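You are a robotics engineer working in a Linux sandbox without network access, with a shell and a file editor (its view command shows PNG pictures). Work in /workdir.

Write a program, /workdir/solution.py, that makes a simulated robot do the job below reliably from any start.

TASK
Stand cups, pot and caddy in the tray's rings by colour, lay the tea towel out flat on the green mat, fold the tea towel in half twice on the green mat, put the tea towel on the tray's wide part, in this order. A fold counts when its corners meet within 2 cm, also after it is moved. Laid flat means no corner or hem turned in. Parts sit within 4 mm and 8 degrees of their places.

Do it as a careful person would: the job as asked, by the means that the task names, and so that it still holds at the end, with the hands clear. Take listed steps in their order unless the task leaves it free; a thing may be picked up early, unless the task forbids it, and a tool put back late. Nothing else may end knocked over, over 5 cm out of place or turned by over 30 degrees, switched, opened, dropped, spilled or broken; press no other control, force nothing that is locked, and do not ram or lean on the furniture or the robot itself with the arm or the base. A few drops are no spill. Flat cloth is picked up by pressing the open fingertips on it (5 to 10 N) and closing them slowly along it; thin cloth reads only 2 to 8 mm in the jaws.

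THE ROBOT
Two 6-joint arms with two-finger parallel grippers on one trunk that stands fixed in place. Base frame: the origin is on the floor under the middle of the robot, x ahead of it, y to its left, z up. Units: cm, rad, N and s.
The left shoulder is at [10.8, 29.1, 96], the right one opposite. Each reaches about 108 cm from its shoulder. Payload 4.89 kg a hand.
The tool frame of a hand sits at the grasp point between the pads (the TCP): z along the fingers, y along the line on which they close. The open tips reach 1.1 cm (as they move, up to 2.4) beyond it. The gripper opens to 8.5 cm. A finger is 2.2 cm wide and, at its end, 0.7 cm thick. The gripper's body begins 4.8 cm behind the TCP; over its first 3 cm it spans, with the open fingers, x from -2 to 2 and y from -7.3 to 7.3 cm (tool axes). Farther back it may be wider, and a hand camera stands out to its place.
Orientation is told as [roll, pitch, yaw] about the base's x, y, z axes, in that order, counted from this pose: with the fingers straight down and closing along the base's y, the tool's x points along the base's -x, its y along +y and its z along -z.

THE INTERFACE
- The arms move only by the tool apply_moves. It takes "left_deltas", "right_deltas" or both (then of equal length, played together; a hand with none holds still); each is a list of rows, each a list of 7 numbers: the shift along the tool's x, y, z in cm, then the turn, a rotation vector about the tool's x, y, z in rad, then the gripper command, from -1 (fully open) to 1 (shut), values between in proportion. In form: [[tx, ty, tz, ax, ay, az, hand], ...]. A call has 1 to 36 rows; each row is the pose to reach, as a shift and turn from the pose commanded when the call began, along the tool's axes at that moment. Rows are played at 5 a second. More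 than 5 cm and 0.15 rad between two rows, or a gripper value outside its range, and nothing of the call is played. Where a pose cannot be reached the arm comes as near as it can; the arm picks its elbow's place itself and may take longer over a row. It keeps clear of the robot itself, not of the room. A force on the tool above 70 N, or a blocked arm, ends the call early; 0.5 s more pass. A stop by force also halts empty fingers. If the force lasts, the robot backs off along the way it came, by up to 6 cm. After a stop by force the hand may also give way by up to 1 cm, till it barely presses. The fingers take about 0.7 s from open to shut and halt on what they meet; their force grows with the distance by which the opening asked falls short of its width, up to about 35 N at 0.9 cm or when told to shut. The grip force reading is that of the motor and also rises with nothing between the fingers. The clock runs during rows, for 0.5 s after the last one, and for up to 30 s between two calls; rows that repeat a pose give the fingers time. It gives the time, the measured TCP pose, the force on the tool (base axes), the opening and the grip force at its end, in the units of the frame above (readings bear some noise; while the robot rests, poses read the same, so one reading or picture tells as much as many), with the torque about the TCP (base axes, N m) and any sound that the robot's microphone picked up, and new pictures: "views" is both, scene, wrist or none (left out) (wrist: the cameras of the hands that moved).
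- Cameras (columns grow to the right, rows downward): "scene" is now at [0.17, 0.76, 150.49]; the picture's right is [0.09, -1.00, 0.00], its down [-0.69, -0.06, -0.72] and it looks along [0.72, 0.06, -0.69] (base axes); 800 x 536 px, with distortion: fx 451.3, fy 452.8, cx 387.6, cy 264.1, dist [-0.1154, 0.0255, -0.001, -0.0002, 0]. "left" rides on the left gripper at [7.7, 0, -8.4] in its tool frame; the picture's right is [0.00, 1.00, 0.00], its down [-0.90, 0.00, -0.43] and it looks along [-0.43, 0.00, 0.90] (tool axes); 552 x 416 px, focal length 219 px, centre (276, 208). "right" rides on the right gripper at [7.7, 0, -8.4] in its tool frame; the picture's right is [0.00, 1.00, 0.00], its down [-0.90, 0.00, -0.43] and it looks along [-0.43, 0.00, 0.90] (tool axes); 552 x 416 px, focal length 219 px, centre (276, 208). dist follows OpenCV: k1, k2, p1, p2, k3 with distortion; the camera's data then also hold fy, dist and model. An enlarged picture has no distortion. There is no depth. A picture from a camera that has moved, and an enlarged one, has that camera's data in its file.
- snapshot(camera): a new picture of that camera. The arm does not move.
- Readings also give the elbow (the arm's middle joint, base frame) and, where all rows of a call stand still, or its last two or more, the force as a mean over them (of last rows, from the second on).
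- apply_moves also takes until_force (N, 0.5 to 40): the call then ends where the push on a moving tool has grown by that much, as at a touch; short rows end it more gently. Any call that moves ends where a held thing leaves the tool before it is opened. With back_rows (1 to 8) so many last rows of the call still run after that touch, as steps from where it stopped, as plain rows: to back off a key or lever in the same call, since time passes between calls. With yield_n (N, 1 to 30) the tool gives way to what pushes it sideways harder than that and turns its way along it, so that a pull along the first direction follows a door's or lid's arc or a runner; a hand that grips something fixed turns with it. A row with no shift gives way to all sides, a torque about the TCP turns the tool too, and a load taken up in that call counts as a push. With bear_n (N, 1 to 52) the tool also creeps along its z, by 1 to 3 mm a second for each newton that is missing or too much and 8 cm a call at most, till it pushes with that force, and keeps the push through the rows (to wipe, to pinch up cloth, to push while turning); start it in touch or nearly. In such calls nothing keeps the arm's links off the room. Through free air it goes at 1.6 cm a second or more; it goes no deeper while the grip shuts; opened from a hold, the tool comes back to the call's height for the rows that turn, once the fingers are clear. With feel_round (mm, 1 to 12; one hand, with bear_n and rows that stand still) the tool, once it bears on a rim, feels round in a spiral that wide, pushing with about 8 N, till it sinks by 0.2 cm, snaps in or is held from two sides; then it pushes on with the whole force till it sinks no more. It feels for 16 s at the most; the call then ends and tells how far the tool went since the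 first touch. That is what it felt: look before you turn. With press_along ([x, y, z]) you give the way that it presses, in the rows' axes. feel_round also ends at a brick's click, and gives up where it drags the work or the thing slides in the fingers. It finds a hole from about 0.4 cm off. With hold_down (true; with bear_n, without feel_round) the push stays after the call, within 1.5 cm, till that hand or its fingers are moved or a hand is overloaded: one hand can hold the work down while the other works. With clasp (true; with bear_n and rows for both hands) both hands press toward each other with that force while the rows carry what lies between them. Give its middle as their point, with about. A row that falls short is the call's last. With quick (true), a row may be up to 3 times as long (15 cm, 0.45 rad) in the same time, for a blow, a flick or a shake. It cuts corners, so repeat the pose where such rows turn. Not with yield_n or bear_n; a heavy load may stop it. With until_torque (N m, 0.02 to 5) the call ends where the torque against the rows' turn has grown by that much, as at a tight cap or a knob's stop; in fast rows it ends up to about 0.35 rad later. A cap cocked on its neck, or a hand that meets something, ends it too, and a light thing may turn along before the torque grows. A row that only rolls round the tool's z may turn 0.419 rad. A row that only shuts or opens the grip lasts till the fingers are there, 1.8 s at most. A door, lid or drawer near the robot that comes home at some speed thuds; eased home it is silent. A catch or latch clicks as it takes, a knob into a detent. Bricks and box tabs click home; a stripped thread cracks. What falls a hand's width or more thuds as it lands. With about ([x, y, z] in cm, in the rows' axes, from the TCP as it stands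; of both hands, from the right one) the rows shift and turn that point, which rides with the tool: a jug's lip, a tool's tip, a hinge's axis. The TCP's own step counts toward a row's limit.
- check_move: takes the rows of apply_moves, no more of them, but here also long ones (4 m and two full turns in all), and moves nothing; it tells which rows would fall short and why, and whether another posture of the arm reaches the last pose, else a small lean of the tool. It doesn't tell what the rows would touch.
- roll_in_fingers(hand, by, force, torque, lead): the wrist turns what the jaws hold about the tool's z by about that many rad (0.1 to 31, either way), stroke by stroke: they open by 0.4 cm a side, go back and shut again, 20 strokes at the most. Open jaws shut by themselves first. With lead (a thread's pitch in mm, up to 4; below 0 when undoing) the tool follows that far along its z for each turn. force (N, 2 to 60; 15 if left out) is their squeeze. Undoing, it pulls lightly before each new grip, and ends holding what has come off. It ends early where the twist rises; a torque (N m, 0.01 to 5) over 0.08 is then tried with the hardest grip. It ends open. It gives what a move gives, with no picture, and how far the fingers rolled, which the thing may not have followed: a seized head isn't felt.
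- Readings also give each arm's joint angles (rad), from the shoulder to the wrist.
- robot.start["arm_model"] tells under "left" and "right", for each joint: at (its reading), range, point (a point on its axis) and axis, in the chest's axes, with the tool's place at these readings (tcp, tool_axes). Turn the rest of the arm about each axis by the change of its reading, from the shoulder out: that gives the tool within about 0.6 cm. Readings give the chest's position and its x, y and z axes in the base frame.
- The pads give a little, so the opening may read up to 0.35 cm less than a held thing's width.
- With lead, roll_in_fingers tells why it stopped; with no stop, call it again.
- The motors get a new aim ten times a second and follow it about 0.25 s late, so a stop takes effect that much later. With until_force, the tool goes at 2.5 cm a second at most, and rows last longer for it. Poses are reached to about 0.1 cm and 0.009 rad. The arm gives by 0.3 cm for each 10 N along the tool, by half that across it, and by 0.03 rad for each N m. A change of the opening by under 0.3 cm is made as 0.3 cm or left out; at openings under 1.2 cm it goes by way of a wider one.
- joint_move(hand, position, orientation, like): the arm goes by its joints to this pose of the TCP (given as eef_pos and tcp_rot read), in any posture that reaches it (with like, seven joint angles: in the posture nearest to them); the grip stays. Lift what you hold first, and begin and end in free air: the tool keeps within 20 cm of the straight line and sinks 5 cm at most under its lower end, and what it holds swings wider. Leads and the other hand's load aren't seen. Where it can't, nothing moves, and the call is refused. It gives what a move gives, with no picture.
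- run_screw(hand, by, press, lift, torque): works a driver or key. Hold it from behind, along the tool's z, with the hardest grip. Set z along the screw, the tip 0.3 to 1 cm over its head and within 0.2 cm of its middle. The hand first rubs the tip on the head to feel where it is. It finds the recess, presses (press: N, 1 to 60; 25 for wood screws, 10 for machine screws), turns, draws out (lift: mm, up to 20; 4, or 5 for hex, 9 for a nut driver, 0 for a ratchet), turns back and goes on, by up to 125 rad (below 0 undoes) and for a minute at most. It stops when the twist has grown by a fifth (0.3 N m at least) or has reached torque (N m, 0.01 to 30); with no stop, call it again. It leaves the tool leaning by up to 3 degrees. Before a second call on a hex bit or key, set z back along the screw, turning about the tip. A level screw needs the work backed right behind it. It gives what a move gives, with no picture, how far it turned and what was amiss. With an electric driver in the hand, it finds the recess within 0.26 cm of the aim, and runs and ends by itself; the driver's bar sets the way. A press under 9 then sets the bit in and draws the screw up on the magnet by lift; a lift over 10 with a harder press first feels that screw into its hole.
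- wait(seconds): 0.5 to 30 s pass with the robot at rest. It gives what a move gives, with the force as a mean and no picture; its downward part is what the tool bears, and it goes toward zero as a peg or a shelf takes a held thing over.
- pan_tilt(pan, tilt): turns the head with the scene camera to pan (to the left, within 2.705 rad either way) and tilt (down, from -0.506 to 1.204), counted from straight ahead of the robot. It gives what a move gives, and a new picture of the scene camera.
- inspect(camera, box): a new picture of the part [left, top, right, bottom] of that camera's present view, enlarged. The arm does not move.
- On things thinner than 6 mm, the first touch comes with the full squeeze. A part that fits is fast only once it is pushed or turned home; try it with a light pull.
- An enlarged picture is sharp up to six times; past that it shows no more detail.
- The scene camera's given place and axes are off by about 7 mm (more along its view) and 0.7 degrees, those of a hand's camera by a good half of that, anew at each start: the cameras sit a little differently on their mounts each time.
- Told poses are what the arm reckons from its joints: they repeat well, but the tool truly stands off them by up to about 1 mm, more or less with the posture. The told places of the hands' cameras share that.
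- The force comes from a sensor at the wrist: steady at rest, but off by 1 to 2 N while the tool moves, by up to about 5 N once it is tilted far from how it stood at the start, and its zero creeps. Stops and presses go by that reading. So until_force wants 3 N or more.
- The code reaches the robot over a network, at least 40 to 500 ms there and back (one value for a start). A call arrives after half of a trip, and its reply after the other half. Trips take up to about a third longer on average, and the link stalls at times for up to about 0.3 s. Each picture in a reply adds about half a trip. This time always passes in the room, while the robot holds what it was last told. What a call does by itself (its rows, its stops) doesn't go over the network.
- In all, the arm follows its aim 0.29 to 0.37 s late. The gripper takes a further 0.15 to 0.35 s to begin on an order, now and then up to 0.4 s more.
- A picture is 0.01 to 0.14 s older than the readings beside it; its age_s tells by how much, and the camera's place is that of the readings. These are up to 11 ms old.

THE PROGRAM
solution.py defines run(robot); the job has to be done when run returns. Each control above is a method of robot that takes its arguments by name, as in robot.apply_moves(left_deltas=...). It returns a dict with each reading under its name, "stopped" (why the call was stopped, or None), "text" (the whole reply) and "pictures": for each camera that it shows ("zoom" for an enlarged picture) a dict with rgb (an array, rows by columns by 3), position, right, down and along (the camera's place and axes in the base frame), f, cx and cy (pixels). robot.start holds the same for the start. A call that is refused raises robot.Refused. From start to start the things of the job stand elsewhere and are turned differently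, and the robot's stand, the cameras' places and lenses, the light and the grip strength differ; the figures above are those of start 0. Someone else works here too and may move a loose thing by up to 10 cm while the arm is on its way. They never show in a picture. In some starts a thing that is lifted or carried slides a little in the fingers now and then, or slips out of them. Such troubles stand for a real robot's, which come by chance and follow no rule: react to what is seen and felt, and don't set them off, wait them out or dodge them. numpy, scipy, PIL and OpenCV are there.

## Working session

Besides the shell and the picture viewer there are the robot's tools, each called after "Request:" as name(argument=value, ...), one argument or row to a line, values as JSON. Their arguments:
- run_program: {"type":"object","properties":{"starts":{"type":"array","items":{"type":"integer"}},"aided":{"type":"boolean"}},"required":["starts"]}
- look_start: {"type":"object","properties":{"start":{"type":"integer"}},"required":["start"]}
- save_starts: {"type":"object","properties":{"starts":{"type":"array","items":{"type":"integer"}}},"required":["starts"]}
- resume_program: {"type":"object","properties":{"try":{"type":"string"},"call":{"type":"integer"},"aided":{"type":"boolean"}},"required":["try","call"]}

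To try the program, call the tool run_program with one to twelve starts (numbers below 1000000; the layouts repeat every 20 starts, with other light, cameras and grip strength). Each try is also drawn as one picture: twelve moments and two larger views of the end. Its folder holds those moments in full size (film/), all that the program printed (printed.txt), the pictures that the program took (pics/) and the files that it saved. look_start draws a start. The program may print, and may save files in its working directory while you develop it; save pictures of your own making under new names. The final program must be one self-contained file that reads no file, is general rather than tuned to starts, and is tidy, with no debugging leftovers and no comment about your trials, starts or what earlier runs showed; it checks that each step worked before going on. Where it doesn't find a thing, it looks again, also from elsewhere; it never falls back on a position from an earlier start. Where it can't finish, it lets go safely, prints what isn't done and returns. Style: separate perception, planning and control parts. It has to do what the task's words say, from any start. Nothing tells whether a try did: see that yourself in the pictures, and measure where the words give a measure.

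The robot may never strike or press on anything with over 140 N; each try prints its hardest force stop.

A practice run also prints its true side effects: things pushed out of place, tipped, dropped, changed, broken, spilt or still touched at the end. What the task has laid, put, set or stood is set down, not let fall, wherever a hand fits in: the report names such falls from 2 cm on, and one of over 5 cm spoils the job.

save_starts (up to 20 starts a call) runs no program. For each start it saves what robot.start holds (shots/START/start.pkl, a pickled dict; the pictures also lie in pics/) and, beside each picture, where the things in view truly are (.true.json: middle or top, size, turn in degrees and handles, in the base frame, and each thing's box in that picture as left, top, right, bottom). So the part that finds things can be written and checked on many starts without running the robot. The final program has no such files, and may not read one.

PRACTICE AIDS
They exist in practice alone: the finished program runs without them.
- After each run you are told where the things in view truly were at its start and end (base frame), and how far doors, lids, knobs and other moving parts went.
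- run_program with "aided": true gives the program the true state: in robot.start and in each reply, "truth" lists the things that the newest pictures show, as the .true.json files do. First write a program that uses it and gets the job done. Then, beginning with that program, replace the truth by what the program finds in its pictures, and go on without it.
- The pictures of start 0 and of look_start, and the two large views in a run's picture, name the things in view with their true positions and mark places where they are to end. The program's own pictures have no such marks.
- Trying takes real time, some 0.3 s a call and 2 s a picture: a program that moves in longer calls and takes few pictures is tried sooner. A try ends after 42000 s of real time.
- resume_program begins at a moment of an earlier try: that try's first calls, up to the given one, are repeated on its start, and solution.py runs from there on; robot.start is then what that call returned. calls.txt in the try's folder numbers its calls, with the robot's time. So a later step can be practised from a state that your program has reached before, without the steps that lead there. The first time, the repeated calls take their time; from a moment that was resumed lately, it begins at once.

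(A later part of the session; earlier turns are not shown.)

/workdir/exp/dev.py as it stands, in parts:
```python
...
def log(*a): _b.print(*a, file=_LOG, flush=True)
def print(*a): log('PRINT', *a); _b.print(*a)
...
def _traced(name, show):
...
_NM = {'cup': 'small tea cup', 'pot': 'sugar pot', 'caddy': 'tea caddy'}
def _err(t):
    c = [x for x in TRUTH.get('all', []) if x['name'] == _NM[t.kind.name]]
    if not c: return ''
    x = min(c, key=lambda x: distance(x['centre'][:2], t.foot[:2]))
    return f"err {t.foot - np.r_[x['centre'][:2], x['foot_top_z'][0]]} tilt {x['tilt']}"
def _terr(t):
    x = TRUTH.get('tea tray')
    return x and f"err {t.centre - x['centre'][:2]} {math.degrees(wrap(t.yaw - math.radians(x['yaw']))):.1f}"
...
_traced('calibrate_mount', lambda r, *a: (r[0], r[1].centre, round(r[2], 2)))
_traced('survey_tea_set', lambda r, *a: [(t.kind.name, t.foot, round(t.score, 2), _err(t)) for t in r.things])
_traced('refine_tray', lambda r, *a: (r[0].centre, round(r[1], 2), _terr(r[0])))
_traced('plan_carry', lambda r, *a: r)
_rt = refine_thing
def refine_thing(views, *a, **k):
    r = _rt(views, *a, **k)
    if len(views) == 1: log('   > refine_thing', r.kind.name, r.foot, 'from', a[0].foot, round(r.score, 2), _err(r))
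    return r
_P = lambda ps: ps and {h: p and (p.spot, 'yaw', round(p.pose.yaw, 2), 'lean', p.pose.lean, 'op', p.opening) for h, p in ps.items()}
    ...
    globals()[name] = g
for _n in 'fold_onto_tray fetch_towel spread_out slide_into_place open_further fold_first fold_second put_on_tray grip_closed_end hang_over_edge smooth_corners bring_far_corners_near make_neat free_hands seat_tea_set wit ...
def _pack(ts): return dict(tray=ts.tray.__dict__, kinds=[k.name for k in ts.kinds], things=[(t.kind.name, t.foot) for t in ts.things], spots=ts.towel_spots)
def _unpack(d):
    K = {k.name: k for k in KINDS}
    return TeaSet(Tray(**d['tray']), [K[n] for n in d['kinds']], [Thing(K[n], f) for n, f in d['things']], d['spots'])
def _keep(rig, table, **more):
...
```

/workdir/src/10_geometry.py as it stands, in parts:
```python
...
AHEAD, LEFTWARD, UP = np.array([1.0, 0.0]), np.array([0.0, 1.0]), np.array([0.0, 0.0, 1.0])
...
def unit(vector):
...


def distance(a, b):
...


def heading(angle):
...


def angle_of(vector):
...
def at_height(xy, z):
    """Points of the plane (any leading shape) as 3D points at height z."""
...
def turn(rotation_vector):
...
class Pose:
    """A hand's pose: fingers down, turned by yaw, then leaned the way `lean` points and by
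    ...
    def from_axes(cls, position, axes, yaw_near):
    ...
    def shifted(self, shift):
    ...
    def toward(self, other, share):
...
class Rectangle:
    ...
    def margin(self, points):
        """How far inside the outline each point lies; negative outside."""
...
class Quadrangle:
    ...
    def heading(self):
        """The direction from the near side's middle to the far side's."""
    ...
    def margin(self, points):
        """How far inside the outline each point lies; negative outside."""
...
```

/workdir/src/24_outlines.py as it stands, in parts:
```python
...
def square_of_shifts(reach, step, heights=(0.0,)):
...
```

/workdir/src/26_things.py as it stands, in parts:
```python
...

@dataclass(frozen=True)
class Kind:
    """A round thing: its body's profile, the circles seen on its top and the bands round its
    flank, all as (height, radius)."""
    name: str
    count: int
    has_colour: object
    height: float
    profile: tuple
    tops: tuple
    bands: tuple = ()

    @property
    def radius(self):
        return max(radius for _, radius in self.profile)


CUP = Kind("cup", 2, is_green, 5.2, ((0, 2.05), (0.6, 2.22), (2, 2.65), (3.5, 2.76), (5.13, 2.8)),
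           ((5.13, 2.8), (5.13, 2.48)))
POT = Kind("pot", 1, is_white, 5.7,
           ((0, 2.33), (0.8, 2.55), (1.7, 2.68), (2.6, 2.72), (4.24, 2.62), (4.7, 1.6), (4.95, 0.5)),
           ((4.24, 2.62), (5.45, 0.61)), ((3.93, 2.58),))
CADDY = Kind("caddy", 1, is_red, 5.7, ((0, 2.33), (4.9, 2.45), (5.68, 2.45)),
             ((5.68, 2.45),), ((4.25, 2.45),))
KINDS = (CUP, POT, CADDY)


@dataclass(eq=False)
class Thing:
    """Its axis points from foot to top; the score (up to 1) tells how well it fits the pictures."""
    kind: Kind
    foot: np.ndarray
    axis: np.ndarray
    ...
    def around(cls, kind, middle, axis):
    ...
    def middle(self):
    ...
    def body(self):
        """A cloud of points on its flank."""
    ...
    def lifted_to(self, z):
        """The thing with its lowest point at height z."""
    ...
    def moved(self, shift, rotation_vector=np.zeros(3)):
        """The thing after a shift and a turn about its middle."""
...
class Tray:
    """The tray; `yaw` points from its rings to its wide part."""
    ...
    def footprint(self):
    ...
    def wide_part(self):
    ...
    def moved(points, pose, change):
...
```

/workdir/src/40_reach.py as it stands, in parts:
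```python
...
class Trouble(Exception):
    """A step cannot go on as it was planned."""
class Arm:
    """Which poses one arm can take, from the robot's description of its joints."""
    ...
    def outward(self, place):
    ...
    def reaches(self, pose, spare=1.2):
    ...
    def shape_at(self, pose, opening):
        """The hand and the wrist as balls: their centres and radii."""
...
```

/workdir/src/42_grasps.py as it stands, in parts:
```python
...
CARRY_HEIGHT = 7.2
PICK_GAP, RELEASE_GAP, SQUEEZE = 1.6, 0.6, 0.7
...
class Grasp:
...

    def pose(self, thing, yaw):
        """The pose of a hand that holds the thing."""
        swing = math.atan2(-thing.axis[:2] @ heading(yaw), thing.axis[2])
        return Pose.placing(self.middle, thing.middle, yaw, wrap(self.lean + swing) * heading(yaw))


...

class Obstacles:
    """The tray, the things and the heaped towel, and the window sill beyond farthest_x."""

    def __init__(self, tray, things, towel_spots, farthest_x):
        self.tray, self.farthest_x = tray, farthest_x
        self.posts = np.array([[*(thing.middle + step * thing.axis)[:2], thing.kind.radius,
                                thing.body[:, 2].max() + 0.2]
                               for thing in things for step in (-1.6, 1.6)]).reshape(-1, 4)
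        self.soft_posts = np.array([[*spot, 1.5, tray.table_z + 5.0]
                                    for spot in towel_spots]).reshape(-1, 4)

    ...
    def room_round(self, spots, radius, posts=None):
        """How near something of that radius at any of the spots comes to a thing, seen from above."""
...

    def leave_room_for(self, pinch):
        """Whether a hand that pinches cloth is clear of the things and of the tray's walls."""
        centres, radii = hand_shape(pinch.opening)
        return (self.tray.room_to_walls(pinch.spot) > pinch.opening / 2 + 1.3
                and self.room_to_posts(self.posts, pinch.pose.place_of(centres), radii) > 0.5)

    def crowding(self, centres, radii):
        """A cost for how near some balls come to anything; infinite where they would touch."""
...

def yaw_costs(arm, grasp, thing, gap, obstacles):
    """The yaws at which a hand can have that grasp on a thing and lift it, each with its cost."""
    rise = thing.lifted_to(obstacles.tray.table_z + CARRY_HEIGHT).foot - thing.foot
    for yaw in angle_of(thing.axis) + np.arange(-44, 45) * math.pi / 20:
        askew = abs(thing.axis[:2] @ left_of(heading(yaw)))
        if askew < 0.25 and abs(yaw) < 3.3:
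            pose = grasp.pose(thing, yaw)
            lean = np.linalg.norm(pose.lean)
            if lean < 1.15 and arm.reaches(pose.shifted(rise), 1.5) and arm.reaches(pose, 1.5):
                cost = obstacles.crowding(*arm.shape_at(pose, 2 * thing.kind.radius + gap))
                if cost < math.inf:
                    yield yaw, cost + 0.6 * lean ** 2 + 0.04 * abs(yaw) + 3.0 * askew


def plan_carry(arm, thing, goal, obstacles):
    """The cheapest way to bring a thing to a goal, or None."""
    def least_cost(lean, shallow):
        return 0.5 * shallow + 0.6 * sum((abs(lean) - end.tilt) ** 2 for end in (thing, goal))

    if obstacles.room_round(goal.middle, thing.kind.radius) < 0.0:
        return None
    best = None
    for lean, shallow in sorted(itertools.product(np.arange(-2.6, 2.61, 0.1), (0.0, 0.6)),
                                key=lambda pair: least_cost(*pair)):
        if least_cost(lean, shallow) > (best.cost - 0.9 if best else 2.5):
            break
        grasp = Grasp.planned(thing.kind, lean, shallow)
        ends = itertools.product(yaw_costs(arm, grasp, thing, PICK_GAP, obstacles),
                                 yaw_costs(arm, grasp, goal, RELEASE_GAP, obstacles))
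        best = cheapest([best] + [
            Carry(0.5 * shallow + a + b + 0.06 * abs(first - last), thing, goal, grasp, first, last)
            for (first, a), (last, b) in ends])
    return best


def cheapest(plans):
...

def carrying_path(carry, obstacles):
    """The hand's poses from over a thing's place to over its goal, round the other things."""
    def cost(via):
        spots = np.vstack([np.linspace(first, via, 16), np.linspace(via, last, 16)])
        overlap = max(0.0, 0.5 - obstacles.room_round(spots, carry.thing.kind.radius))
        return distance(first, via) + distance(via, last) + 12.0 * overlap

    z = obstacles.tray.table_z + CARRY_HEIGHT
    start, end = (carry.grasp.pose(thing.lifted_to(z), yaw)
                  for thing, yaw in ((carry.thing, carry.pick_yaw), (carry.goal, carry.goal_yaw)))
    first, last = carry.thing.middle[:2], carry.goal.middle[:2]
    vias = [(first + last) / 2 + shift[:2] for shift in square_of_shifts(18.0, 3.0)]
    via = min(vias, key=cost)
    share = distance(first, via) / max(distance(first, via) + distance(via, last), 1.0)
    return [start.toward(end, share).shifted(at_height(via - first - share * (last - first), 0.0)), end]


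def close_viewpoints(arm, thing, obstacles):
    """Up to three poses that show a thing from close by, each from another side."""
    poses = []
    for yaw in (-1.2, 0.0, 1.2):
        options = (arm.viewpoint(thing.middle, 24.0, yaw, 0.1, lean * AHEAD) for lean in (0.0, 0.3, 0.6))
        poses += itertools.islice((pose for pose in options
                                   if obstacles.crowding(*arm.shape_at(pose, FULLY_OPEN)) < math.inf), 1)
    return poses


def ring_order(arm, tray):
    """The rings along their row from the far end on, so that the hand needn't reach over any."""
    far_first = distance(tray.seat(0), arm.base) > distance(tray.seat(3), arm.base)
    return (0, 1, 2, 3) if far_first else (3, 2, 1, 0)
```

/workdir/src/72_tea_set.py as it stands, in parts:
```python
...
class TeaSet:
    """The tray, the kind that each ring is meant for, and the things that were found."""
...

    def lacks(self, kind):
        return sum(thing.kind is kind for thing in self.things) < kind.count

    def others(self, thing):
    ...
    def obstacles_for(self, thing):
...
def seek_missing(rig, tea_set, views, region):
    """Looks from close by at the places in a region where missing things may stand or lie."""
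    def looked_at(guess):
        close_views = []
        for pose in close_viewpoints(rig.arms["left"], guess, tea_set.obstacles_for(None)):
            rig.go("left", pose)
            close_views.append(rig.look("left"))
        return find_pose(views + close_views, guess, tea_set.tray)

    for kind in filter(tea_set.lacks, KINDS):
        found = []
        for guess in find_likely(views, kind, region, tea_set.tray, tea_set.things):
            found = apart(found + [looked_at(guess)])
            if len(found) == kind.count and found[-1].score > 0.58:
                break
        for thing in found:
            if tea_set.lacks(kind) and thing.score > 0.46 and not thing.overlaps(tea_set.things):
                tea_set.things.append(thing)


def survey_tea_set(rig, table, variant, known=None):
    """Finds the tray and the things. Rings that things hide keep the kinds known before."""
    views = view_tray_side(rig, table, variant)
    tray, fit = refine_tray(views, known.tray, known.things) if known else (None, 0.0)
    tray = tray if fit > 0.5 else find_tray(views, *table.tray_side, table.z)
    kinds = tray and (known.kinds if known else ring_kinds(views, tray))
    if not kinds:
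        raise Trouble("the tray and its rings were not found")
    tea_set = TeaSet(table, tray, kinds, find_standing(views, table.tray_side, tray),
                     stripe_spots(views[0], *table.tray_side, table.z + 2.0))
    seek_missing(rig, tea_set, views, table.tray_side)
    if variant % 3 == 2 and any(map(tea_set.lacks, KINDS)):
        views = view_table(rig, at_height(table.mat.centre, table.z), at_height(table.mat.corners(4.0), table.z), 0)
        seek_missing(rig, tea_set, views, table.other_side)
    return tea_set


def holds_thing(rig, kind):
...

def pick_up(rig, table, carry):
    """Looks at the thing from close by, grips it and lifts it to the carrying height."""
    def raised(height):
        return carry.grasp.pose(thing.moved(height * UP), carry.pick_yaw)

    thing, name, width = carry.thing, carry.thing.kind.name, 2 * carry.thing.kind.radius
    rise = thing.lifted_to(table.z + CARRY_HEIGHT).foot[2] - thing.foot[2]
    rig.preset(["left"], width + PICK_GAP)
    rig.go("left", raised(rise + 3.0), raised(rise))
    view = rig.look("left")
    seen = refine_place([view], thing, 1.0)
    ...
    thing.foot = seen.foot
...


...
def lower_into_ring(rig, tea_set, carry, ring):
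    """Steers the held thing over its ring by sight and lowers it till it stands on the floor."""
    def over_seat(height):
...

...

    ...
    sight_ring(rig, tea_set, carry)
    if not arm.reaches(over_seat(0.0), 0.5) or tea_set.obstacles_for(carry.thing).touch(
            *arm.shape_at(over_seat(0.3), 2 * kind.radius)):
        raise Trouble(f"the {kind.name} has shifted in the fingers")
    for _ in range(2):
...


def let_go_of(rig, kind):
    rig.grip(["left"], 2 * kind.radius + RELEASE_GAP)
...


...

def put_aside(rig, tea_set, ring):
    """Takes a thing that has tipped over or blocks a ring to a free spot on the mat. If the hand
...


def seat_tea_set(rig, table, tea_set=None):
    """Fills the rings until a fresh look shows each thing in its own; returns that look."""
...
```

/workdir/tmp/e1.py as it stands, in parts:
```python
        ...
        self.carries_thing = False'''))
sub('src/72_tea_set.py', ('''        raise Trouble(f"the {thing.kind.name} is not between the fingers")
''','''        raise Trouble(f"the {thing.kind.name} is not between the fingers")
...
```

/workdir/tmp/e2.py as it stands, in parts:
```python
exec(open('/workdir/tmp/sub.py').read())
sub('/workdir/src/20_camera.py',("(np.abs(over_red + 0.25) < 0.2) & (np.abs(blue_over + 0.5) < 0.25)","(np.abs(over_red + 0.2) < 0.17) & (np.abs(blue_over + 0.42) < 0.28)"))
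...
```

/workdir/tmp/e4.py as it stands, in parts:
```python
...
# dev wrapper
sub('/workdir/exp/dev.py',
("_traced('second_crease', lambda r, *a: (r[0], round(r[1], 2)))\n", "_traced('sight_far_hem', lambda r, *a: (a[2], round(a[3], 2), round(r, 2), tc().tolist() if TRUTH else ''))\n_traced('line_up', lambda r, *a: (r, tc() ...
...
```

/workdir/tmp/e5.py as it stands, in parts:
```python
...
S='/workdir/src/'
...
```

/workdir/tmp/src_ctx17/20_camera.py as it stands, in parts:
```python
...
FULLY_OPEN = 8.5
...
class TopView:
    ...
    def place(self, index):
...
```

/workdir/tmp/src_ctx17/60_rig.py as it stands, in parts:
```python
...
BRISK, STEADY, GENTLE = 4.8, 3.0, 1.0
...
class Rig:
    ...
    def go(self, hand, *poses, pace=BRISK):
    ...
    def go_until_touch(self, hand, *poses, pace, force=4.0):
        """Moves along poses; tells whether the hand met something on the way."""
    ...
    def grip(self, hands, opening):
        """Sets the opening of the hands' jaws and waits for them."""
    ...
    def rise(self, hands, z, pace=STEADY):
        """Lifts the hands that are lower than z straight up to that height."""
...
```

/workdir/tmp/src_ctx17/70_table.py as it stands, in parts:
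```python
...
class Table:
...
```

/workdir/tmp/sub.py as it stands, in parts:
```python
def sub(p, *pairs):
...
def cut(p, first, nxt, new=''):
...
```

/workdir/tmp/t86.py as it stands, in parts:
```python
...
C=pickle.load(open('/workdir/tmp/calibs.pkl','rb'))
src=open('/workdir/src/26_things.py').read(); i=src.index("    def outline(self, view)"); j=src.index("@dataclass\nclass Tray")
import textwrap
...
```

```bash
cd /workdir; python3 - <<'E'
exec(open('tmp/sub.py').read())
p='src/42_grasps.py'
cut(p,"@dataclass\nclass Carry:","class Obstacles:")
sub(p,("""        self.posts = np.array([[*(thing.middle + step * thing.axis)[:2], thing.kind.radius,
                                thing.body[:, 2].max() + 0.2]
""","""        self.posts = np.array([[*(thing.middle + step * thing.axis)[:2], thing.kind.radius, thing.top_z]
"""),
("def yaw_costs(",'''@dataclass
class Carry:
    """A thing's way to a goal: the grasp, and the hand's yaw at either end."""
    thing: Thing
    goal: Thing
    obstacles: Obstacles
    grasp: Grasp
    pick_yaw: float
    goal_yaw: float
    cost: float = 0.0

    @property
    def way_back(self):
        return Carry(self.goal, self.thing, self.obstacles, self.grasp, self.goal_yaw, self.pick_yaw)

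    def path(self):
        """The hand's poses from over the thing's place to over its goal, round the other things."""
        def cost(via):
            spots = np.vstack([np.linspace(first, via, 16), np.linspace(via, last, 16)])
            overlap = max(0.0, 0.5 - self.obstacles.room_round(spots, self.thing.kind.radius))
            return distance(first, via) + distance(via, last) + 12.0 * overlap

        start, end = (self.grasp.pose(self.obstacles.carried(thing), yaw)
                      for thing, yaw in ((self.thing, self.pick_yaw), (self.goal, self.goal_yaw)))
        first, last = self.thing.middle[:2], self.goal.middle[:2]
        via = min((first + last) / 2 + square_of_shifts(18.0, 3.0)[:, :2], key=cost)
        share = distance(first, via) / max(distance(first, via) + distance(via, last), 1.0)
        detour = at_height(via - first - share * (last - first), 0.0)
        return [start, start.toward(end, share).shifted(detour), end]


def yaw_costs('''),
("""    rise = thing.lifted_to(obstacles.tray.table_z + CARRY_HEIGHT).foot - thing.foot
""","""    rise = obstacles.carried(thing).foot - thing.foot
"""),
("""    def leave_room_for(self""",'''    def carried(self, thing):
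        """The thing at the height at which it is carried over them."""
        return thing.lifted_to(self.tray.table_z + CARRY_HEIGHT)

    def leave_room_for(self'''),
("""Carry(0.5 * shallow + a + b + 0.06 * abs(first - last), thing, goal, grasp, first, last)""",
"""Carry(thing, goal, obstacles, grasp, first, last, 0.5 * shallow + a + b + 0.06 * abs(first - last))"""))
cut(p,"def carrying_path(","def close_viewpoints(")
sub(p,("def ring_order(",'''def plan_aside(arm, thing, spots, obstacles):
    """A way to stand a thing on the freest of some spots, or None. If the hand can't stand it up
    in one go, it lays it there with its foot pointing away, as it can take it best."""
    spot = max(spots, key=lambda spot: min(10.0, obstacles.room_round(spot, 0.0),
                                           obstacles.room_round(spot, 0.0, obstacles.soft_posts)))
    standing, lying = (Thing.around(thing.kind, at_height(spot, 0.0), axis).lifted_to(obstacles.tray.table_z)
                       for axis in (UP, at_height(-arm.outward(spot), 0.0)))
    return plan_carry(arm, thing, standing, obstacles) or plan_carry(arm, thing, lying, obstacles)


def ring_order('''))
sub('src/26_things.py',("""    @property
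    def tilt(self):""","""    @property
    def top_z(self):
        return max(self.body[:, 2].max(), self.foot[2] + self.kind.height * self.axis[2])

    @property
    def tilt(self):"""))
p='src/72_tea_set.py'
sub(p,("""    def lacks(self, kind):
        return sum(thing.kind is kind for thing in self.things) < kind.count
""","""    def missing(self, kind):
        return kind.count - sum(thing.kind is kind for thing in self.things)
"""),
("filter(tea_set.lacks, KINDS)","filter(tea_set.missing, KINDS)"),
("if len(found) == kind.count and found[-1].score > 0.58:","if sum(thing.score > 0.58 for thing in found) >= tea_set.missing(kind):"),
("if tea_set.lacks(kind) and","if tea_set.missing(kind) and"),("map(tea_set.lacks, KINDS)","map(tea_set.missing, KINDS)"),
("def pick_up(rig, table, carry):","def pick_up(rig, carry):"),
("thing.lifted_to(table.z + CARRY_HEIGHT).foot[2]","carry.obstacles.carried(thing).foot[2]"),
("raised(rise + 3.0), raised(rise))","raised(rise))"),
("""    if not arm.reaches(over_seat(0.0), 0.5) or tea_set.obstacles_for(carry.thing).touch(
            *arm.shape_at(over_seat(0.3), 2 * kind.radius)):
""","""    crowding = carry.obstacles.crowding(*arm.shape_at(over_seat(0.4), 2 * kind.radius - 0.2))
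    if crowding == math.inf or not arm.reaches(over_seat(0.0), 0.3):
"""))
cut(p,"def let_go_of(","def seat_tea_set(",'''def lower_onto_ground(rig, carry):
    rig.go_until_touch("left", carry.grasp.pose(carry.goal.moved(-0.5 * UP), carry.goal_yaw), pace=0.4)


def let_go_of(rig, kind):
    rig.grip(["left"], 2 * kind.radius + RELEASE_GAP)
    rig.go("left", rig.pose("left").shifted((CARRY_HEIGHT - Tray.FLOOR) * UP), pace=2.0)


def carry_out(rig, carry, lower):
    """Picks a thing up, brings it over its goal, lowers it and lets go; or else puts it back."""
    pick_up(rig, carry)
    try:
        rig.go("left", *carry.path()[1:], pace=STEADY)
        lower()
    except Trouble:
        if holds_thing(rig, carry.thing.kind):
            path = carry.way_back.path()
            rig.rise(["left"], path[0].position[2])
            rig.go("left", *path[1:], pace=STEADY)
            lower_onto_ground(rig, carry.way_back)
            let_go_of(rig, carry.thing.kind)
        raise
    let_go_of(rig, carry.thing.kind)


def fill_ring(rig, tea_set, ring):
    """Brings the handiest loose thing of the ring's kind into the ring; tells whether it could."""
    goal = Thing(tea_set.kinds[ring], tea_set.tray.seat(ring), UP)
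    carry = cheapest(plan_carry(rig.arms["left"], thing, goal, tea_set.obstacles_for(thing))
                     for thing in tea_set.loose if thing.kind is goal.kind)
    if carry:
        carry_out(rig, carry, lambda: lower_into_ring(rig, tea_set, carry, ring))
        carry.thing.foot, carry.thing.axis = tea_set.tray.seat(ring), UP
    return carry is not None


def make_way(rig, tea_set, ring):
    """Takes a thing aside onto the mat that blocks a ring, or can't be brought straight into it."""
    table, kind, seat = tea_set.table, tea_set.kinds[ring], tea_set.tray.seat(ring)
    spots = np.array([table.near_x, table.left_y]) + list(itertools.product((10, 18, 26), (-6, -12)))
    for thing in sorted(tea_set.loose, key=lambda thing: distance(thing.middle, seat) - 8.0 * thing.tilt):
        if thing.kind is kind or thing.tilt > 0.1 or distance(thing.middle, seat) < 10.0:
            carry = plan_aside(rig.arms["left"], thing, spots, tea_set.obstacles_for(thing))
            if carry:
                return carry_out(rig, carry, lambda: lower_onto_ground(rig, carry))
    raise Trouble(f"no {kind.name} was found within reach")


''')
sub(p,("put_aside(rig, tea_set, ring)","make_way(rig, tea_set, ring)"))
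# dev wrapper
p='exp/dev.py'
cut(p,"def _err(t):","def _terr(",'''def _err(t):
    c = [x for x in TRUTH.get('all', []) if x['name'] == _NM[t.kind.name]]
    if not c: return ''
    x = min(c, key=lambda x: distance(x['centre'][:2], t.middle[:2]))
    return f"err {t.middle - x['centre']} tilt {x['tilt']}"
def _d(t): return f"{t.kind.name} {np.round(t.middle, 2)} tilt {math.degrees(t.tilt):.0f} az {math.degrees(angle_of(t.axis)):.0f} sc {t.score:.2f} {_err(t)}"
''')
sub(p,("[(t.kind.name, t.foot, round(t.score, 2), _err(t)) for t in r.things]","' | '.join(map(_d, r.things))"),
("_traced('plan_carry', lambda r, *a: r)","_traced('plan_carry', lambda r, *a: (a[1].kind.name, a[1].middle, a[2].middle, round(a[2].tilt, 1), r and np.array([r.cost, r.grasp.lean, r.pick_yaw, r.goal_yaw])))\n_traced('refine_held', lambda r, *a: (_d(r), 'shift', r.middle - a[1].middle))\n_traced('find_likely', lambda r, *a: ' | '.join(map(_d, r)))\n_traced('find_pose', lambda r, *a: (len(a[0]), _d(r)))"),
("""_rt = refine_thing
def refine_thing(views, *a, **k):
    r = _rt(views, *a, **k)
    if len(views) == 1: log('   > refine_thing', r.kind.name, r.foot, 'from', a[0].foot, round(r.score, 2), _err(r))
""","""_rt = refine_place
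def refine_place(views, *a, **k):
    r = _rt(views, *a, **k)
    if len(views) == 1: log('   > refine_place', _d(r), 'shift', r.middle - a[0].middle)
"""),
("things=[(t.kind.name, t.foot) for t in ts.things], spots=ts.towel_spots)","things=[(t.kind.name, t.foot) for t in ts.things], spots=ts.towel_spots, z=ts.table.z, mat=ts.table.mat.__dict__)"),
("TeaSet(Tray(**d['tray'])","TeaSet(Table(d['z'], Rectangle(**d['mat'])), Tray(**d['tray'])"),("Thing(K[n], f)","Thing(K[n], f, UP)"),
("free_hands seat_tea_set","free_hands make_way seat_tea_set"))
E
cat > tmp/t87.py <<'E'
# plans on all layouts from the truth; then random tipped things
exec(open('/workdir/tmp/load.py').read())
NM={'small tea cup':CUP,'sugar pot':POT,'tea caddy':CADDY}
def scene(L):
    st=pickle.load(open(f'/workdir/shots/{L}/start.pkl','rb')); T={}
    for f in glob.glob(f'/workdir/shots/{L}/pics/*scene*.true.json'): T=json.load(open(f))['things']
    g=lambda n:[t for t in T if t['name']==n][0]; z=72.03
    table=Table(z,Rectangle(np.array(g('green mat')['top'][:2]),LEFTWARD,54.0,52.0)); t=g('tea tray'); w=g("tray's wide part")
    tray=Tray(np.array(t['centre'][:2]),angle_of(np.array(w['top'][:2])-t['centre'][:2]),z)
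    things=[Thing(NM[t['name']],np.r_[t['centre'][:2],z],UP) for t in T if t['name'] in NM]
    c=np.array(g('tea towel')['centre'][:2]); spots=c+square_of_shifts(6,3)[:,:2]*(0.7,1.5)
    return Arm(st,'left'),table,tray,things,spots
if __name__=='__main__' and len(sys.argv)>1:
  for L in range(int(sys.argv[1]),20,2):
    for kinds in ([CUP,CUP,POT,CADDY],[CADDY,POT,CUP,CUP]):
        arm,table,tray,things,spots=scene(L); ts=TeaSet(table,tray,kinds,things,spots); out=[]; t0=time.time()
        for ring in ring_order(arm,tray):
            goal=Thing(kinds[ring],tray.seat(ring),UP)
            c=cheapest(plan_carry(arm,t,goal,ts.obstacles_for(t)) for t in ts.loose if t.kind is goal.kind)
            if not c: out.append('NONE'); continue
            p=c.path(); det=distance(p[0].position,p[1].position)+distance(p[1].position,p[2].position)-distance(p[0].position,p[2].position)
            out.append(f"{c.cost:.1f} l{c.grasp.lean:+.1f} y{c.pick_yaw:+.1f} {c.goal_yaw:+.1f} d{det:.0f}{'' if arm.reaches(p[1]) else '!'}"); c.thing.foot=goal.foot
        print(L,len(things),'%.0fs'%(time.time()-t0),' | '.join(out),flush=True)
E
export OMP_NUM_THREADS=1; python3 tmp/t87.py 0 > tmp/o0.txt 2>&1 & python3 tmp/t87.py 1 > tmp/o1.txt 2>&1; wait; cat tmp/o0.txt tmp/o1.txt
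```

```text
0 4 1s 1.1 l+0.4 y+0.0 +0.0 d0 | 0.9 l+0.1 y+0.0 +0.0 d0 | 0.9 l+0.0 y+0.0 +0.0 d0 | 0.9 l+0.1 y+0.0 +0.0 d0
0 4 1s 1.1 l+0.4 y+0.3 +0.3 d-0 | 0.9 l+0.1 y+0.0 +0.0 d0 | 0.9 l+0.0 y+0.0 +0.0 d-0 | 0.9 l+0.0 y+0.0 +0.0 d0
2 4 1s 0.9 l+0.0 y+0.0 +0.0 d3 | 1.0 l+0.0 y-1.1 -1.1 d3 | 1.0 l+0.0 y-1.1 -1.1 d0 | 1.0 l+0.0 y-1.1 -1.1 d2
2 4 1s 0.9 l+0.0 y+0.0 +0.0 d0 | 1.0 l+0.0 y+0.9 +0.9 d0 | 1.0 l+0.0 y-1.1 -1.1 d2 | 1.0 l+0.0 y-1.1 -1.1 d3
4 4 1s 1.5 l+0.7 y-0.8 -0.5 d0 | 1.0 l+0.3 y+0.0 +0.0 d0 | 0.9 l+0.1 y+0.0 +0.0 d0 | 0.9 l+0.0 y+0.0 +0.0 d-0
4 4 1s 1.6 l+0.7 y+1.3 +0.0 d0 | 1.0 l+0.3 y+0.0 +0.0 d1 | 0.9 l+0.1 y+0.0 +0.0 d0 | 0.9 l+0.1 y+0.0 +0.0 d0
6 4 1s 0.9 l+0.0 y+0.0 +0.0 d0 | 1.0 l+0.2 y-1.1 -1.1 d1 | 1.0 l+0.0 y-1.1 -1.1 d1 | 1.0 l+0.0 y-1.1 -1.1 d12
6 4 1s 0.9 l+0.0 y+0.0 +0.0 d0 | 1.0 l+0.0 y-0.9 -0.9 d-0 | 1.0 l+0.0 y-1.1 -1.1 d1 | 1.0 l+0.2 y-1.1 -1.1 d4
8 4 1s 0.9 l+0.0 y+0.0 +0.0 d0 | 1.0 l+0.0 y-1.1 -1.1 d3 | 1.0 l+0.0 y-1.1 -1.1 d1 | 1.0 l+0.0 y-1.1 -1.1 d3
8 4 1s 0.9 l+0.0 y+0.0 +0.0 d0 | 1.0 l+0.0 y+0.6 +0.9 d0 | 1.0 l+0.0 y-1.1 -1.1 d2 | 1.0 l+0.0 y-1.1 -1.1 d5
10 4 1s 0.9 l+0.0 y+0.0 +0.0 d0 | 1.0 l+0.0 y+0.9 +0.9 d0 | 1.0 l+0.0 y-1.1 -1.1 d0 | 1.0 l+0.0 y-1.1 -1.1 d0
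10 4 1s 0.9 l+0.0 y+0.0 +0.0 d0 | 1.0 l+0.0 y-1.1 -1.1 d0 | 1.0 l+0.0 y-1.1 -1.1 d0 | 1.0 l+0.0 y-1.1 -1.1 d0
12 4 1s 1.1 l+0.4 y+0.0 +0.0 d-0 | 1.2 l+0.4 y-0.8 -0.8 d1 | 1.2 l+0.4 y-0.9 -0.9 d0 | 1.2 l+0.4 y-0.9 -0.9 d3
12 4 1s 1.1 l+0.4 y-0.5 -0.5 d1 | 1.3 l+0.5 y-0.9 -0.9 d1 | 1.2 l+0.4 y-0.9 -0.9 d0 | 1.2 l+0.4 y-0.9 -0.9 d0
14 4 3s 1.5 l+0.7 y-0.5 -0.5 d-0 | 1.7 l+0.7 y-0.6 -0.6 d0 | 1.6 l+0.7 y-0.8 -0.8 d0 | 1.7 l+0.7 y-0.8 -0.8 d3
14 4 3s 1.5 l+0.7 y+0.2 +0.0 d0 | 2.0 l+0.8 y-1.9 -0.8 d0 | 1.7 l+0.7 y-0.8 -0.8 d0 | 1.7 l+0.7 y-0.8 -0.8 d0
16 4 0s 1.0 l+0.3 y+0.0 +0.0 d2 | 0.9 l+0.0 y+0.0 +0.0 d0 | 0.9 l+0.0 y+0.0 +0.0 d0 | 0.9 l+0.0 y+0.0 +0.0 d0
16 4 0s 1.0 l+0.3 y+0.0 +0.0 d0 | 0.9 l+0.0 y+0.0 +0.0 d0 | 0.9 l+0.0 y+0.0 +0.0 d0 | 0.9 l+0.0 y+0.0 +0.0 d0
18 4 1s 0.9 l+0.0 y+0.0 +0.0 d0 | 1.0 l+0.0 y-0.9 -0.9 d10! | 1.0 l+0.0 y-1.1 -1.1 d0 | 1.0 l+0.0 y-1.1 -1.1 d3
18 4 1s 0.9 l+0.0 y+0.0 +0.0 d0 | 1.0 l+0.0 y-0.9 -0.9 d1 | 1.0 l+0.0 y-1.1 -1.1 d3 | 1.0 l+0.0 y-1.1 -1.1 d11!
1 4 1s 0.9 l+0.0 y+0.0 +0.0 d0 | 1.0 l+0.1 y-1.1 -1.1 d2 | 1.0 l+0.0 y-1.1 -1.1 d0 | 1.0 l+0.0 y-1.1 -1.1 d9
1 4 1s 0.9 l+0.0 y+0.0 +0.0 d0 | 1.0 l+0.0 y+0.9 +0.9 d0 | 1.0 l+0.0 y-1.1 -1.1 d2 | 1.0 l+0.1 y-1.1 -1.1 d2
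3 4 1s 1.1 l+0.4 y+0.0 +0.0 d1 | 0.9 l+0.1 y+0.0 +0.0 d0 | 0.9 l+0.0 y+0.6 +0.6 d0 | 0.9 l+0.0 y+0.0 +0.0 d0
3 4 1s 1.1 l+0.4 y+0.0 +0.0 d0 | 0.9 l+0.0 y+0.6 +0.6 d0 | 0.9 l+0.0 y+0.0 +0.0 d-0 | 0.9 l+0.1 y+0.0 +0.0 d1
5 4 1s 0.9 l+0.0 y+0.0 +0.0 d0 | 1.0 l+0.2 y-0.9 -0.9 d3 | 1.0 l+0.0 y-0.9 -0.9 d0 | 1.0 l+0.0 y-0.9 -0.9 d7
5 4 1s 0.9 l+0.0 y+0.0 +0.0 d-0 | 1.0 l+0.0 y-0.9 -0.9 d0 | 1.0 l+0.0 y-0.9 -0.9 d1 | 1.0 l+0.2 y-0.9 -0.9 d4
7 4 1s 0.9 l+0.0 y+0.0 +0.0 d0 | 1.0 l+0.0 y-0.5 -0.9 d10! | 1.0 l+0.0 y-0.9 -0.9 d1 | 1.0 l+0.0 y-1.1 -1.1 d2
7 4 1s 0.9 l+0.0 y+0.0 +0.0 d0 | 1.0 l+0.0 y-0.9 -0.9 d1 | 1.0 l+0.0 y-0.9 -0.9 d2 | 1.0 l+0.0 y-0.9 -0.9 d11!
9 4 1s 0.9 l+0.0 y+0.0 +0.0 d0 | 1.0 l+0.1 y-0.9 -0.9 d3 | 1.0 l+0.0 y-0.9 -0.9 d1 | 1.0 l+0.0 y-1.1 -1.1 d9
9 4 1s 0.9 l+0.0 y+0.0 +0.0 d0 | 1.0 l+0.0 y-0.9 -0.9 d4 | 1.0 l+0.0 y-0.9 -0.9 d1 | 1.0 l+0.1 y-0.9 -0.9 d5
11 4 1s 0.9 l+0.0 y+0.0 +0.0 d0 | 1.0 l+0.0 y-0.9 -0.9 d10 | 1.0 l+0.0 y-0.9 -0.9 d0 | 1.0 l+0.0 y-1.1 -1.1 d2
11 4 1s 0.9 l+0.0 y+0.0 +0.0 d0 | 1.0 l+0.0 y-0.9 -0.9 d0 | 1.0 l+0.0 y-0.9 -0.9 d1 | 1.0 l+0.0 y-0.9 -0.9 d11
13 4 1s 0.9 l+0.0 y+0.0 +0.0 d0 | 1.0 l+0.0 y+0.9 +0.9 d3 | 1.0 l+0.0 y+0.9 +0.9 d0 | 1.0 l+0.0 y-1.1 -1.1 d7
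13 4 1s 0.9 l+0.0 y+0.0 +0.0 d-0 | 1.0 l+0.0 y+0.9 +0.9 d0 | 1.0 l+0.0 y+0.9 +0.9 d2 | 1.0 l+0.0 y+0.9 +0.9 d3
15 4 1s 0.9 l+0.0 y+0.0 +0.0 d0 | 1.0 l+0.1 y-0.9 -0.9 d3 | 1.0 l+0.0 y-0.9 -0.9 d1 | 1.0 l+0.0 y-1.1 -1.1 d9
15 4 1s 0.9 l+0.0 y+0.0 +0.0 d0 | 1.0 l+0.0 y-0.9 -0.9 d0 | 1.0 l+0.0 y-0.9 -0.9 d2 | 1.0 l+0.1 y-0.9 -0.9 d6
17 4 1s 1.2 l+0.5 y+0.5 +0.3 d0 | 0.9 l+0.2 y+0.0 +0.0 d0 | 0.9 l+0.0 y+0.0 +0.0 d0 | 0.9 l+0.1 y-0.2 -0.2 d0
17 4 1s 1.2 l+0.5 y-0.6 -0.5 d0 | 0.9 l+0.2 y+0.0 +0.0 d0 | 0.9 l+0.0 y+0.0 +0.0 d0 | 0.9 l+0.0 y+0.0 +0.0 d0
19 4 1s 0.9 l+0.0 y+0.0 +0.0 d0 | 1.0 l+0.0 y-0.8 -0.9 d3 | 1.0 l+0.0 y-0.9 -0.9 d0 | 1.0 l+0.0 y-1.1 -1.1 d13
19 4 1s 0.9 l+0.0 y+0.0 +0.0 d0 | 1.0 l+0.0 y-0.9 -0.9 d0 | 1.0 l+0.0 y-0.9 -0.9 d1 | 1.0 l+0.0 y-0.9 -0.9 d4
```

```bash
cd /workdir; python3 - <<'E'
exec(open('tmp/sub.py').read())
p='src/42_grasps.py'
cut(p,"    def path(self):","def yaw_costs(",'''    def path(self, arm):
        """The hand's poses from over the thing's place to over its goal, round the other things."""
        def pose_at(via):
            share = distance(first, via) / max(distance(first, via) + distance(via, last), 1.0)
            return start.toward(end, share).shifted(at_height(via - first - share * (last - first), 0.0))

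        def cost(via):
            spots, pose = np.vstack([np.linspace(first, via, 16), np.linspace(via, last, 16)]), pose_at(via)
            overlap = max(0.0, 0.5 - self.obstacles.room_round(spots, self.thing.kind.radius))
            free = arm.reaches(pose) and self.obstacles.crowding(*arm.shape_at(pose, FULLY_OPEN)) < math.inf
            return distance(first, via) + distance(via, last) + 12.0 * overlap + 100.0 * (not free)

        start, end = (self.grasp.pose(self.obstacles.carried(thing), yaw)
                      for thing, yaw in ((self.thing, self.pick_yaw), (self.goal, self.goal_yaw)))
        first, last = self.thing.middle[:2], self.goal.middle[:2]
        return [start, pose_at(min((first + last) / 2 + square_of_shifts(18.0, 3.0)[:, :2], key=cost)), end]


''')
sub('src/72_tea_set.py',("*carry.path()[1:]",'*carry.path(rig.arms["left"])[1:]'),("carry.way_back.path()",'carry.way_back.path(rig.arms["left"])'))
sub('tmp/t87.py',("c.path()","c.path(arm)"))
E
cat > tmp/t88.py <<'E'
import sys; seed=int(sys.argv.pop()); exec(open('/workdir/tmp/t87.py').read())
rng=np.random.default_rng(seed); import collections; S=collections.Counter()
for n in range(70):
    L=int(rng.integers(20)); arm,table,tray,things,spots=scene(L); kinds=[[CUP,CUP,POT,CADDY],[CADDY,POT,CUP,CUP]][n%2]
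    ts=TeaSet(table,tray,kinds,things,spots); order=ring_order(arm,tray); k=int(rng.integers(4))
    for ring in order[:k]:
        [t for t in ts.loose if t.kind is kinds[ring]][0].foot=tray.seat(ring)
    ring=order[k]; th=[t for t in ts.loose if t.kind is kinds[ring]][0]
    for _ in range(100):
        xy=th.foot[:2]+rng.uniform(0,1.1)*(tray.seat(ring)[:2]-th.foot[:2])+rng.normal(0,3,2); m=tray.footprint.margin(xy); w=tray.wide_part.margin(xy)
        z=table.z if m<-2.4 else tray.floor_z if w>2.4 else table.z+1.15 if (m>2.4 and w<-2.4) else None
        if z is None: continue
        t=Thing.around(th.kind,at_height(xy,0),at_height(heading(rng.uniform(-3.2,3.2)),0.05)/1.001).lifted_to(z)
        if ts.obstacles_for(th).room_round([t.middle+1.0*t.axis,t.middle-t.axis],2.6)>0: break
    th.foot,th.axis=t.foot,t.axis; goal=Thing(th.kind,tray.seat(ring),UP); ob=ts.obstacles_for(th); t0=time.time()
    c=plan_carry(arm,th,goal,ob); how='direct'
    if not c:
        sp=np.array([table.near_x, table.left_y]) + list(itertools.product((10, 18, 26), (-6, -12))); c=plan_aside(arm,th,sp,ob); how='none' if not c else 'stand' if c.goal.tilt<.1 else 'lay'
        if how=='lay':
            th.foot,th.axis=c.goal.foot,c.goal.axis; how+=' then '+('direct' if plan_carry(arm,th,goal,ob) else 'stand' if (plan_aside(arm,th,sp,ob).goal.tilt<.1) else 'STUCK')
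    S[how]+=1
    if how=='none' or n<12: print(L,how,t.kind.name,t.middle,round(math.degrees(angle_of(t.axis))),'m %.1f'%m,'room %.1f'%ob.room_round(t.middle,2.7),c and np.array([c.cost,c.grasp.lean,c.pick_yaw,c.goal_yaw]),'views',len(close_viewpoints(arm,t,ob)),'%.0fs'%(time.time()-t0),flush=True)
print(S)
E
export OMP_NUM_THREADS=1; python3 tmp/t88.py 0 > tmp/o0.txt 2>&1 & python3 tmp/t88.py 1 > tmp/o1.txt 2>&1; wait; cat tmp/o0.txt tmp/o1.txt
```

```text
17 direct cup [91.42 35.47 75.89] 84 m 3.3 room 2.7 [1.92 0.8  1.47 0.47] views 3 0s
12 direct pot [101.12  40.37  75.91] 131 m 4.7 room 2.2 [ 1.87 -0.8  -0.85  2.04] views 3 0s
11 direct cup [82.26 28.27 75.89] 69 m 4.0 room 6.2 [1.7  0.7  1.21 0.47] views 3 0s
14 none cup [103.48  12.19  74.74] -70 m -8.1 room 8.5 None views 3 2s
8 lay then direct cup [91.84 30.73 75.34] -59 m 8.4 room 2.9 [ 1.39 -1.4   2.1  -0.6 ] views 3 2s
15 direct pot [66.12 17.49 74.76] 29 m -11.7 room 7.3 [ 1.85  0.8   0.51 -1.26] views 3 0s
17 direct pot [70.86 17.35 74.76] 157 m -10.5 room 6.6 [ 1.92 -1.   -0.41 -2.67] views 3 0s
8 direct pot [91.35 30.29 75.36] 165 m 7.9 room 2.6 [ 3.08 -1.1  -0.11  1.26] views 3 1s
0 direct pot [92.87 40.53 75.36] 77 m 11.3 room 9.1 [ 2.16 -1.1  -1.79  2.51] views 3 1s
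18 direct cup [90.98 12.12 74.74] 172 m -4.2 room 4.6 [ 2.65 -1.1  -0.15  1.41] views 3 1s
17 direct caddy [99.86 27.14 75.1 ] 111 m 10.2 room 20.0 [1.77 0.8  1.93 0.63] views 3 0s
2 direct cup [91.91 10.73 74.74] -173 m -11.8 room 12.7 [ 1.69 -0.7   0.12  1.1 ] views 3 0s
9 none pot [73.69 19.29 74.76] -138 m -7.3 room 0.3 None views 3 2s
5 none caddy [84.88 13.54 74.5 ] -6 m -2.7 room 1.2 None views 3 2s
12 none cup [97.06 15.62 74.74] -98 m -5.7 room 6.7 None views 3 2s
8 none cup [74.8  12.37 74.74] -53 m -10.5 room 0.1 None views 3 2s
Counter({'direct': 52, 'lay then direct': 13, 'none': 5})
9 direct pot [69.66 20.03 74.76] -33 m -11.2 room 8.8 [ 1.68  0.8  -0.58 -1.1 ] views 3 0s
12 direct pot [62.91 18.26 74.76] -62 m -16.6 room 12.0 [ 1.67  0.8  -1.09 -1.1 ] views 3 0s
9 direct caddy [82.05 16.78 74.5 ] -160 m -9.4 room 8.3 [ 1.71 -0.8   0.34  1.26] views 3 0s
9 direct cup [72.83 28.24 74.74] 105 m -7.6 room 6.6 [ 1.91 -1.   -1.3   1.26] views 3 0s
17 direct caddy [101.82  33.3   75.65] 130 m 5.1 room 26.5 [1.9  0.9  2.27 0.63] views 3 0s
13 direct cup [88.48 12.   74.74] 123 m -9.3 room 10.2 [ 1.93  0.8   2.15 -1.26] views 3 0s
19 direct cup [78.19 37.06 75.89] 145 m 4.5 room 6.0 [ 1.79 -0.9  -0.62  1.1 ] views 3 0s
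15 direct pot [74.79 18.7  74.76] 154 m -3.0 room 2.7 [ 1.81 -1.   -0.46  1.1 ] views 3 0s
19 direct caddy [80.36 15.87 74.5 ] -46 m -5.8 room 4.4 [ 1.92 -1.1   2.34  2.04] views 3 0s
15 direct pot [59.36  7.38 74.76] -145 m -19.0 room 5.9 [ 1.68 -0.8   0.62  1.1 ] views 3 0s
7 direct pot [67.43 20.35 74.76] -25 m -14.0 room 12.5 [ 1.77  0.8  -0.44 -1.1 ] views 3 0s
17 direct caddy [81.9   5.79 74.5 ] 60 m -4.8 room 25.4 [1.69 0.8  1.06 0.31] views 3 0s
Counter({'direct': 58, 'lay then direct': 12})
```

```bash
cd /workdir; python3 - <<'E'
exec(open('tmp/sub.py').read())
p='src/42_grasps.py'
cut(p,"    def pose(self, thing, yaw):","class Obstacles:",'''    def pose(self, thing, spin):
        """The pose of a hand that holds the thing; spin is its yaw, were the thing upright."""
        axes = turn(thing.tilt * unit(np.cross(UP, thing.axis))) @ Pose(UP, spin, self.lean * heading(spin)).axes
        return Pose.from_axes(thing.middle - axes @ self.middle, axes, spin)


def drawn_up(pose, height):
    """The pose raised in the plane of its jaws, so that they slide off what is between them."""
    way = UP - pose.axes[2, 1] * pose.axes[:, 1]
    return pose.shifted(height * way / way[2])


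''')
cut(p,"def yaw_costs(","def plan_carry(",'''def spin_costs(arm, grasp, thing, gap, obstacles):
    """The spins with which a hand can have that grasp on a thing and lift it, each with its cost."""
    rise = obstacles.carried(thing).foot[2] - thing.foot[2]
    for spin in np.arange(-20, 21) * math.pi / 20 + math.remainder(angle_of(thing.axis), math.pi / 20):
        pose = grasp.pose(thing, spin)
        lean, roll = np.linalg.norm(pose.lean), abs(pose.axes[2, 1])
        if lean < 1.15 and roll < 0.6 and all(arm.reaches(drawn_up(pose, z), 1.5) for z in (0.0, rise)):
            cost = obstacles.crowding(*arm.shape_at(pose, 2 * thing.kind.radius + gap))
            if cost < math.inf:
                yield spin, cost + 0.6 * lean ** 2 + roll + 0.04 * abs(spin)


''')
s=open(p).read().replace('yaw_costs','spin_costs').replace('pick_yaw','pick_spin').replace('goal_yaw','goal_spin').replace("the hand's yaw at either end","the hand's spin at either end")
s=s.replace("""self.obstacles.carried(thing), yaw)
                      for thing, yaw in""","""self.obstacles.carried(thing), spin)
                      for thing, spin in"""); open(p,'w').write(s)
for p in ('src/72_tea_set.py','exp/dev.py','tmp/t87.py','tmp/t88.py'):
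    s=open(p).read().replace('pick_yaw','pick_spin').replace('goal_yaw','goal_spin'); open(p,'w').write(s)
p='src/72_tea_set.py'
sub(p,("return carry.grasp.pose(thing.moved(height * UP), carry.pick_spin)","return drawn_up(carry.grasp.pose(thing, carry.pick_spin), height)"),
("""rig.pose("left").shifted((CARRY_HEIGHT - Tray.FLOOR) * UP)""","""drawn_up(rig.pose("left"), CARRY_HEIGHT - Tray.FLOOR)"""))
cut(p,"def make_way(","def seat_tea_set(",'''def make_way(rig, tea_set, ring):
    """Takes aside onto the mat whatever keeps a ring from being filled: a thing that blocks it or
    has tipped over, else a neighbour of the wanted thing, else that thing itself."""
    def remoteness(thing):
        places = [tea_set.tray.seat(ring)] + [other.middle for other in wanted if other is not thing]
        return min(min(distance(thing.middle[:2], place[:2]) for place in places) + 2.0 * (thing not in loose),
                   5.0 if thing.tilt > 0.1 else 9.5 if thing in wanted else math.inf)

    table, kind, loose = tea_set.table, tea_set.kinds[ring], tea_set.loose
    wanted = [thing for thing in loose if thing.kind is kind]
    spots = np.array([table.near_x, table.left_y]) + list(itertools.product((10, 18, 26), (-6, -12)))
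    for thing in sorted(tea_set.things if wanted else [], key=remoteness):
        carry = remoteness(thing) < 10.0 and plan_aside(rig.arms["left"], thing, spots,
                                                        tea_set.obstacles_for(thing))
        if carry:
            return carry_out(rig, carry, lambda: lower_onto_ground(rig, carry))
    raise Trouble(f"no {kind.name} was found within reach")


''')
E
export OMP_NUM_THREADS=1; python3 tmp/t88.py 0 > tmp/o0.txt 2>&1 & python3 tmp/t87.py 1 > tmp/o1.txt 2>&1; wait; cat tmp/o0.txt; head -12 tmp/o1.txt; grep -c '!' tmp/o1.txt
```

```text
17 direct cup [91.42 35.47 75.89] 84 m 3.3 room 2.7 [1.92 0.8  1.47 0.47] views 3 1s
12 direct pot [101.12  40.37  75.91] 131 m 4.7 room 2.2 [ 1.87 -0.8  -0.85  2.04] views 3 0s
11 direct cup [82.26 28.27 75.89] 69 m 4.0 room 6.2 [1.7  0.7  1.21 0.47] views 3 0s
14 lay then direct cup [103.48  12.19  74.74] -70 m -8.1 room 8.5 [ 1.88 -2.    2.24 -0.65] views 3 4s
8 lay then direct cup [91.84 30.73 75.34] -59 m 8.4 room 2.9 [ 1.39 -1.4   2.1  -0.6 ] views 3 4s
15 direct pot [66.12 17.49 74.76] 29 m -11.7 room 7.3 [ 1.85  0.8   0.51 -1.26] views 3 0s
17 direct pot [70.86 17.35 74.76] 157 m -10.5 room 6.6 [ 1.92 -1.   -0.41 -2.67] views 3 1s
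8 direct pot [91.35 30.29 75.36] 165 m 7.9 room 2.6 [ 2.42 -1.1   0.05  1.26] views 3 1s
0 direct pot [92.87 40.53 75.36] 77 m 11.3 room 9.1 [1.86 0.8  1.19 0.47] views 3 0s
18 direct cup [90.98 12.12 74.74] 172 m -4.2 room 4.6 [ 2.2  -1.1  -0.3   1.41] views 3 1s
17 direct caddy [99.86 27.14 75.1 ] 111 m 10.2 room 20.0 [1.77 0.8  1.93 0.63] views 3 0s
2 direct cup [91.91 10.73 74.74] -173 m -11.8 room 12.7 [ 1.69 -0.7   0.12  1.1 ] views 3 0s
9 none pot [73.69 19.29 74.76] -138 m -7.3 room 0.3 None views 3 4s
5 none caddy [84.88 13.54 74.5 ] -6 m -2.7 room 1.2 None views 3 4s
8 none cup [74.8  12.37 74.74] -53 m -10.5 room 0.1 None views 3 4s
Counter({'direct': 53, 'lay then direct': 14, 'none': 3})
1 4 1s 0.9 l+0.0 y+0.0 +0.0 d0 | 1.0 l+0.1 y-1.1 -1.1 d2 | 1.0 l+0.0 y-1.1 -1.1 d0 | 1.0 l+0.0 y-1.1 -1.1 d9
1 4 1s 0.9 l+0.0 y+0.0 +0.0 d0 | 1.0 l+0.0 y+0.9 +0.9 d0 | 1.0 l+0.0 y-1.1 -1.1 d2 | 1.0 l+0.1 y-1.1 -1.1 d2
3 4 1s 1.1 l+0.4 y+0.0 +0.0 d1 | 0.9 l+0.1 y+0.0 +0.0 d0 | 0.9 l+0.0 y+0.6 +0.6 d0 | 0.9 l+0.0 y+0.0 +0.0 d0
3 4 1s 1.1 l+0.4 y+0.0 +0.0 d0 | 0.9 l+0.0 y+0.6 +0.6 d0 | 0.9 l+0.0 y+0.0 +0.0 d-0 | 0.9 l+0.1 y+0.0 +0.0 d1
5 4 1s 0.9 l+0.0 y+0.0 +0.0 d0 | 1.0 l+0.2 y-0.9 -0.9 d3 | 1.0 l+0.0 y-0.9 -0.9 d0 | 1.0 l+0.0 y-0.9 -0.9 d7
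5 4 1s 0.9 l+0.0 y+0.0 +0.0 d-0 | 1.0 l+0.0 y-0.9 -0.9 d0 | 1.0 l+0.0 y-0.9 -0.9 d1 | 1.0 l+0.2 y-0.9 -0.9 d4
7 4 1s 0.9 l+0.0 y+0.0 +0.0 d0 | 1.0 l+0.0 y-0.5 -0.9 d5 | 1.0 l+0.0 y-0.9 -0.9 d1 | 1.0 l+0.0 y-1.1 -1.1 d2
7 4 1s 0.9 l+0.0 y+0.0 +0.0 d0 | 1.0 l+0.0 y-0.9 -0.9 d1 | 1.0 l+0.0 y-0.9 -0.9 d2 | 1.0 l+0.0 y-0.9 -0.9 d7
9 4 1s 0.9 l+0.0 y+0.0 +0.0 d0 | 1.0 l+0.1 y-0.9 -0.9 d3 | 1.0 l+0.0 y-0.9 -0.9 d1 | 1.0 l+0.0 y-1.1 -1.1 d9
9 4 1s 0.9 l+0.0 y+0.0 +0.0 d0 | 1.0 l+0.0 y-0.9 -0.9 d4 | 1.0 l+0.0 y-0.9 -0.9 d1 | 1.0 l+0.1 y-0.9 -0.9 d5
11 4 1s 0.9 l+0.0 y+0.0 +0.0 d0 | 1.0 l+0.0 y-0.9 -0.9 d10 | 1.0 l+0.0 y-0.9 -0.9 d0 | 1.0 l+0.0 y-1.1 -1.1 d2
11 4 1s 0.9 l+0.0 y+0.0 +0.0 d0 | 1.0 l+0.0 y-0.9 -0.9 d0 | 1.0 l+0.0 y-0.9 -0.9 d1 | 1.0 l+0.0 y-0.9 -0.9 d11
0
```

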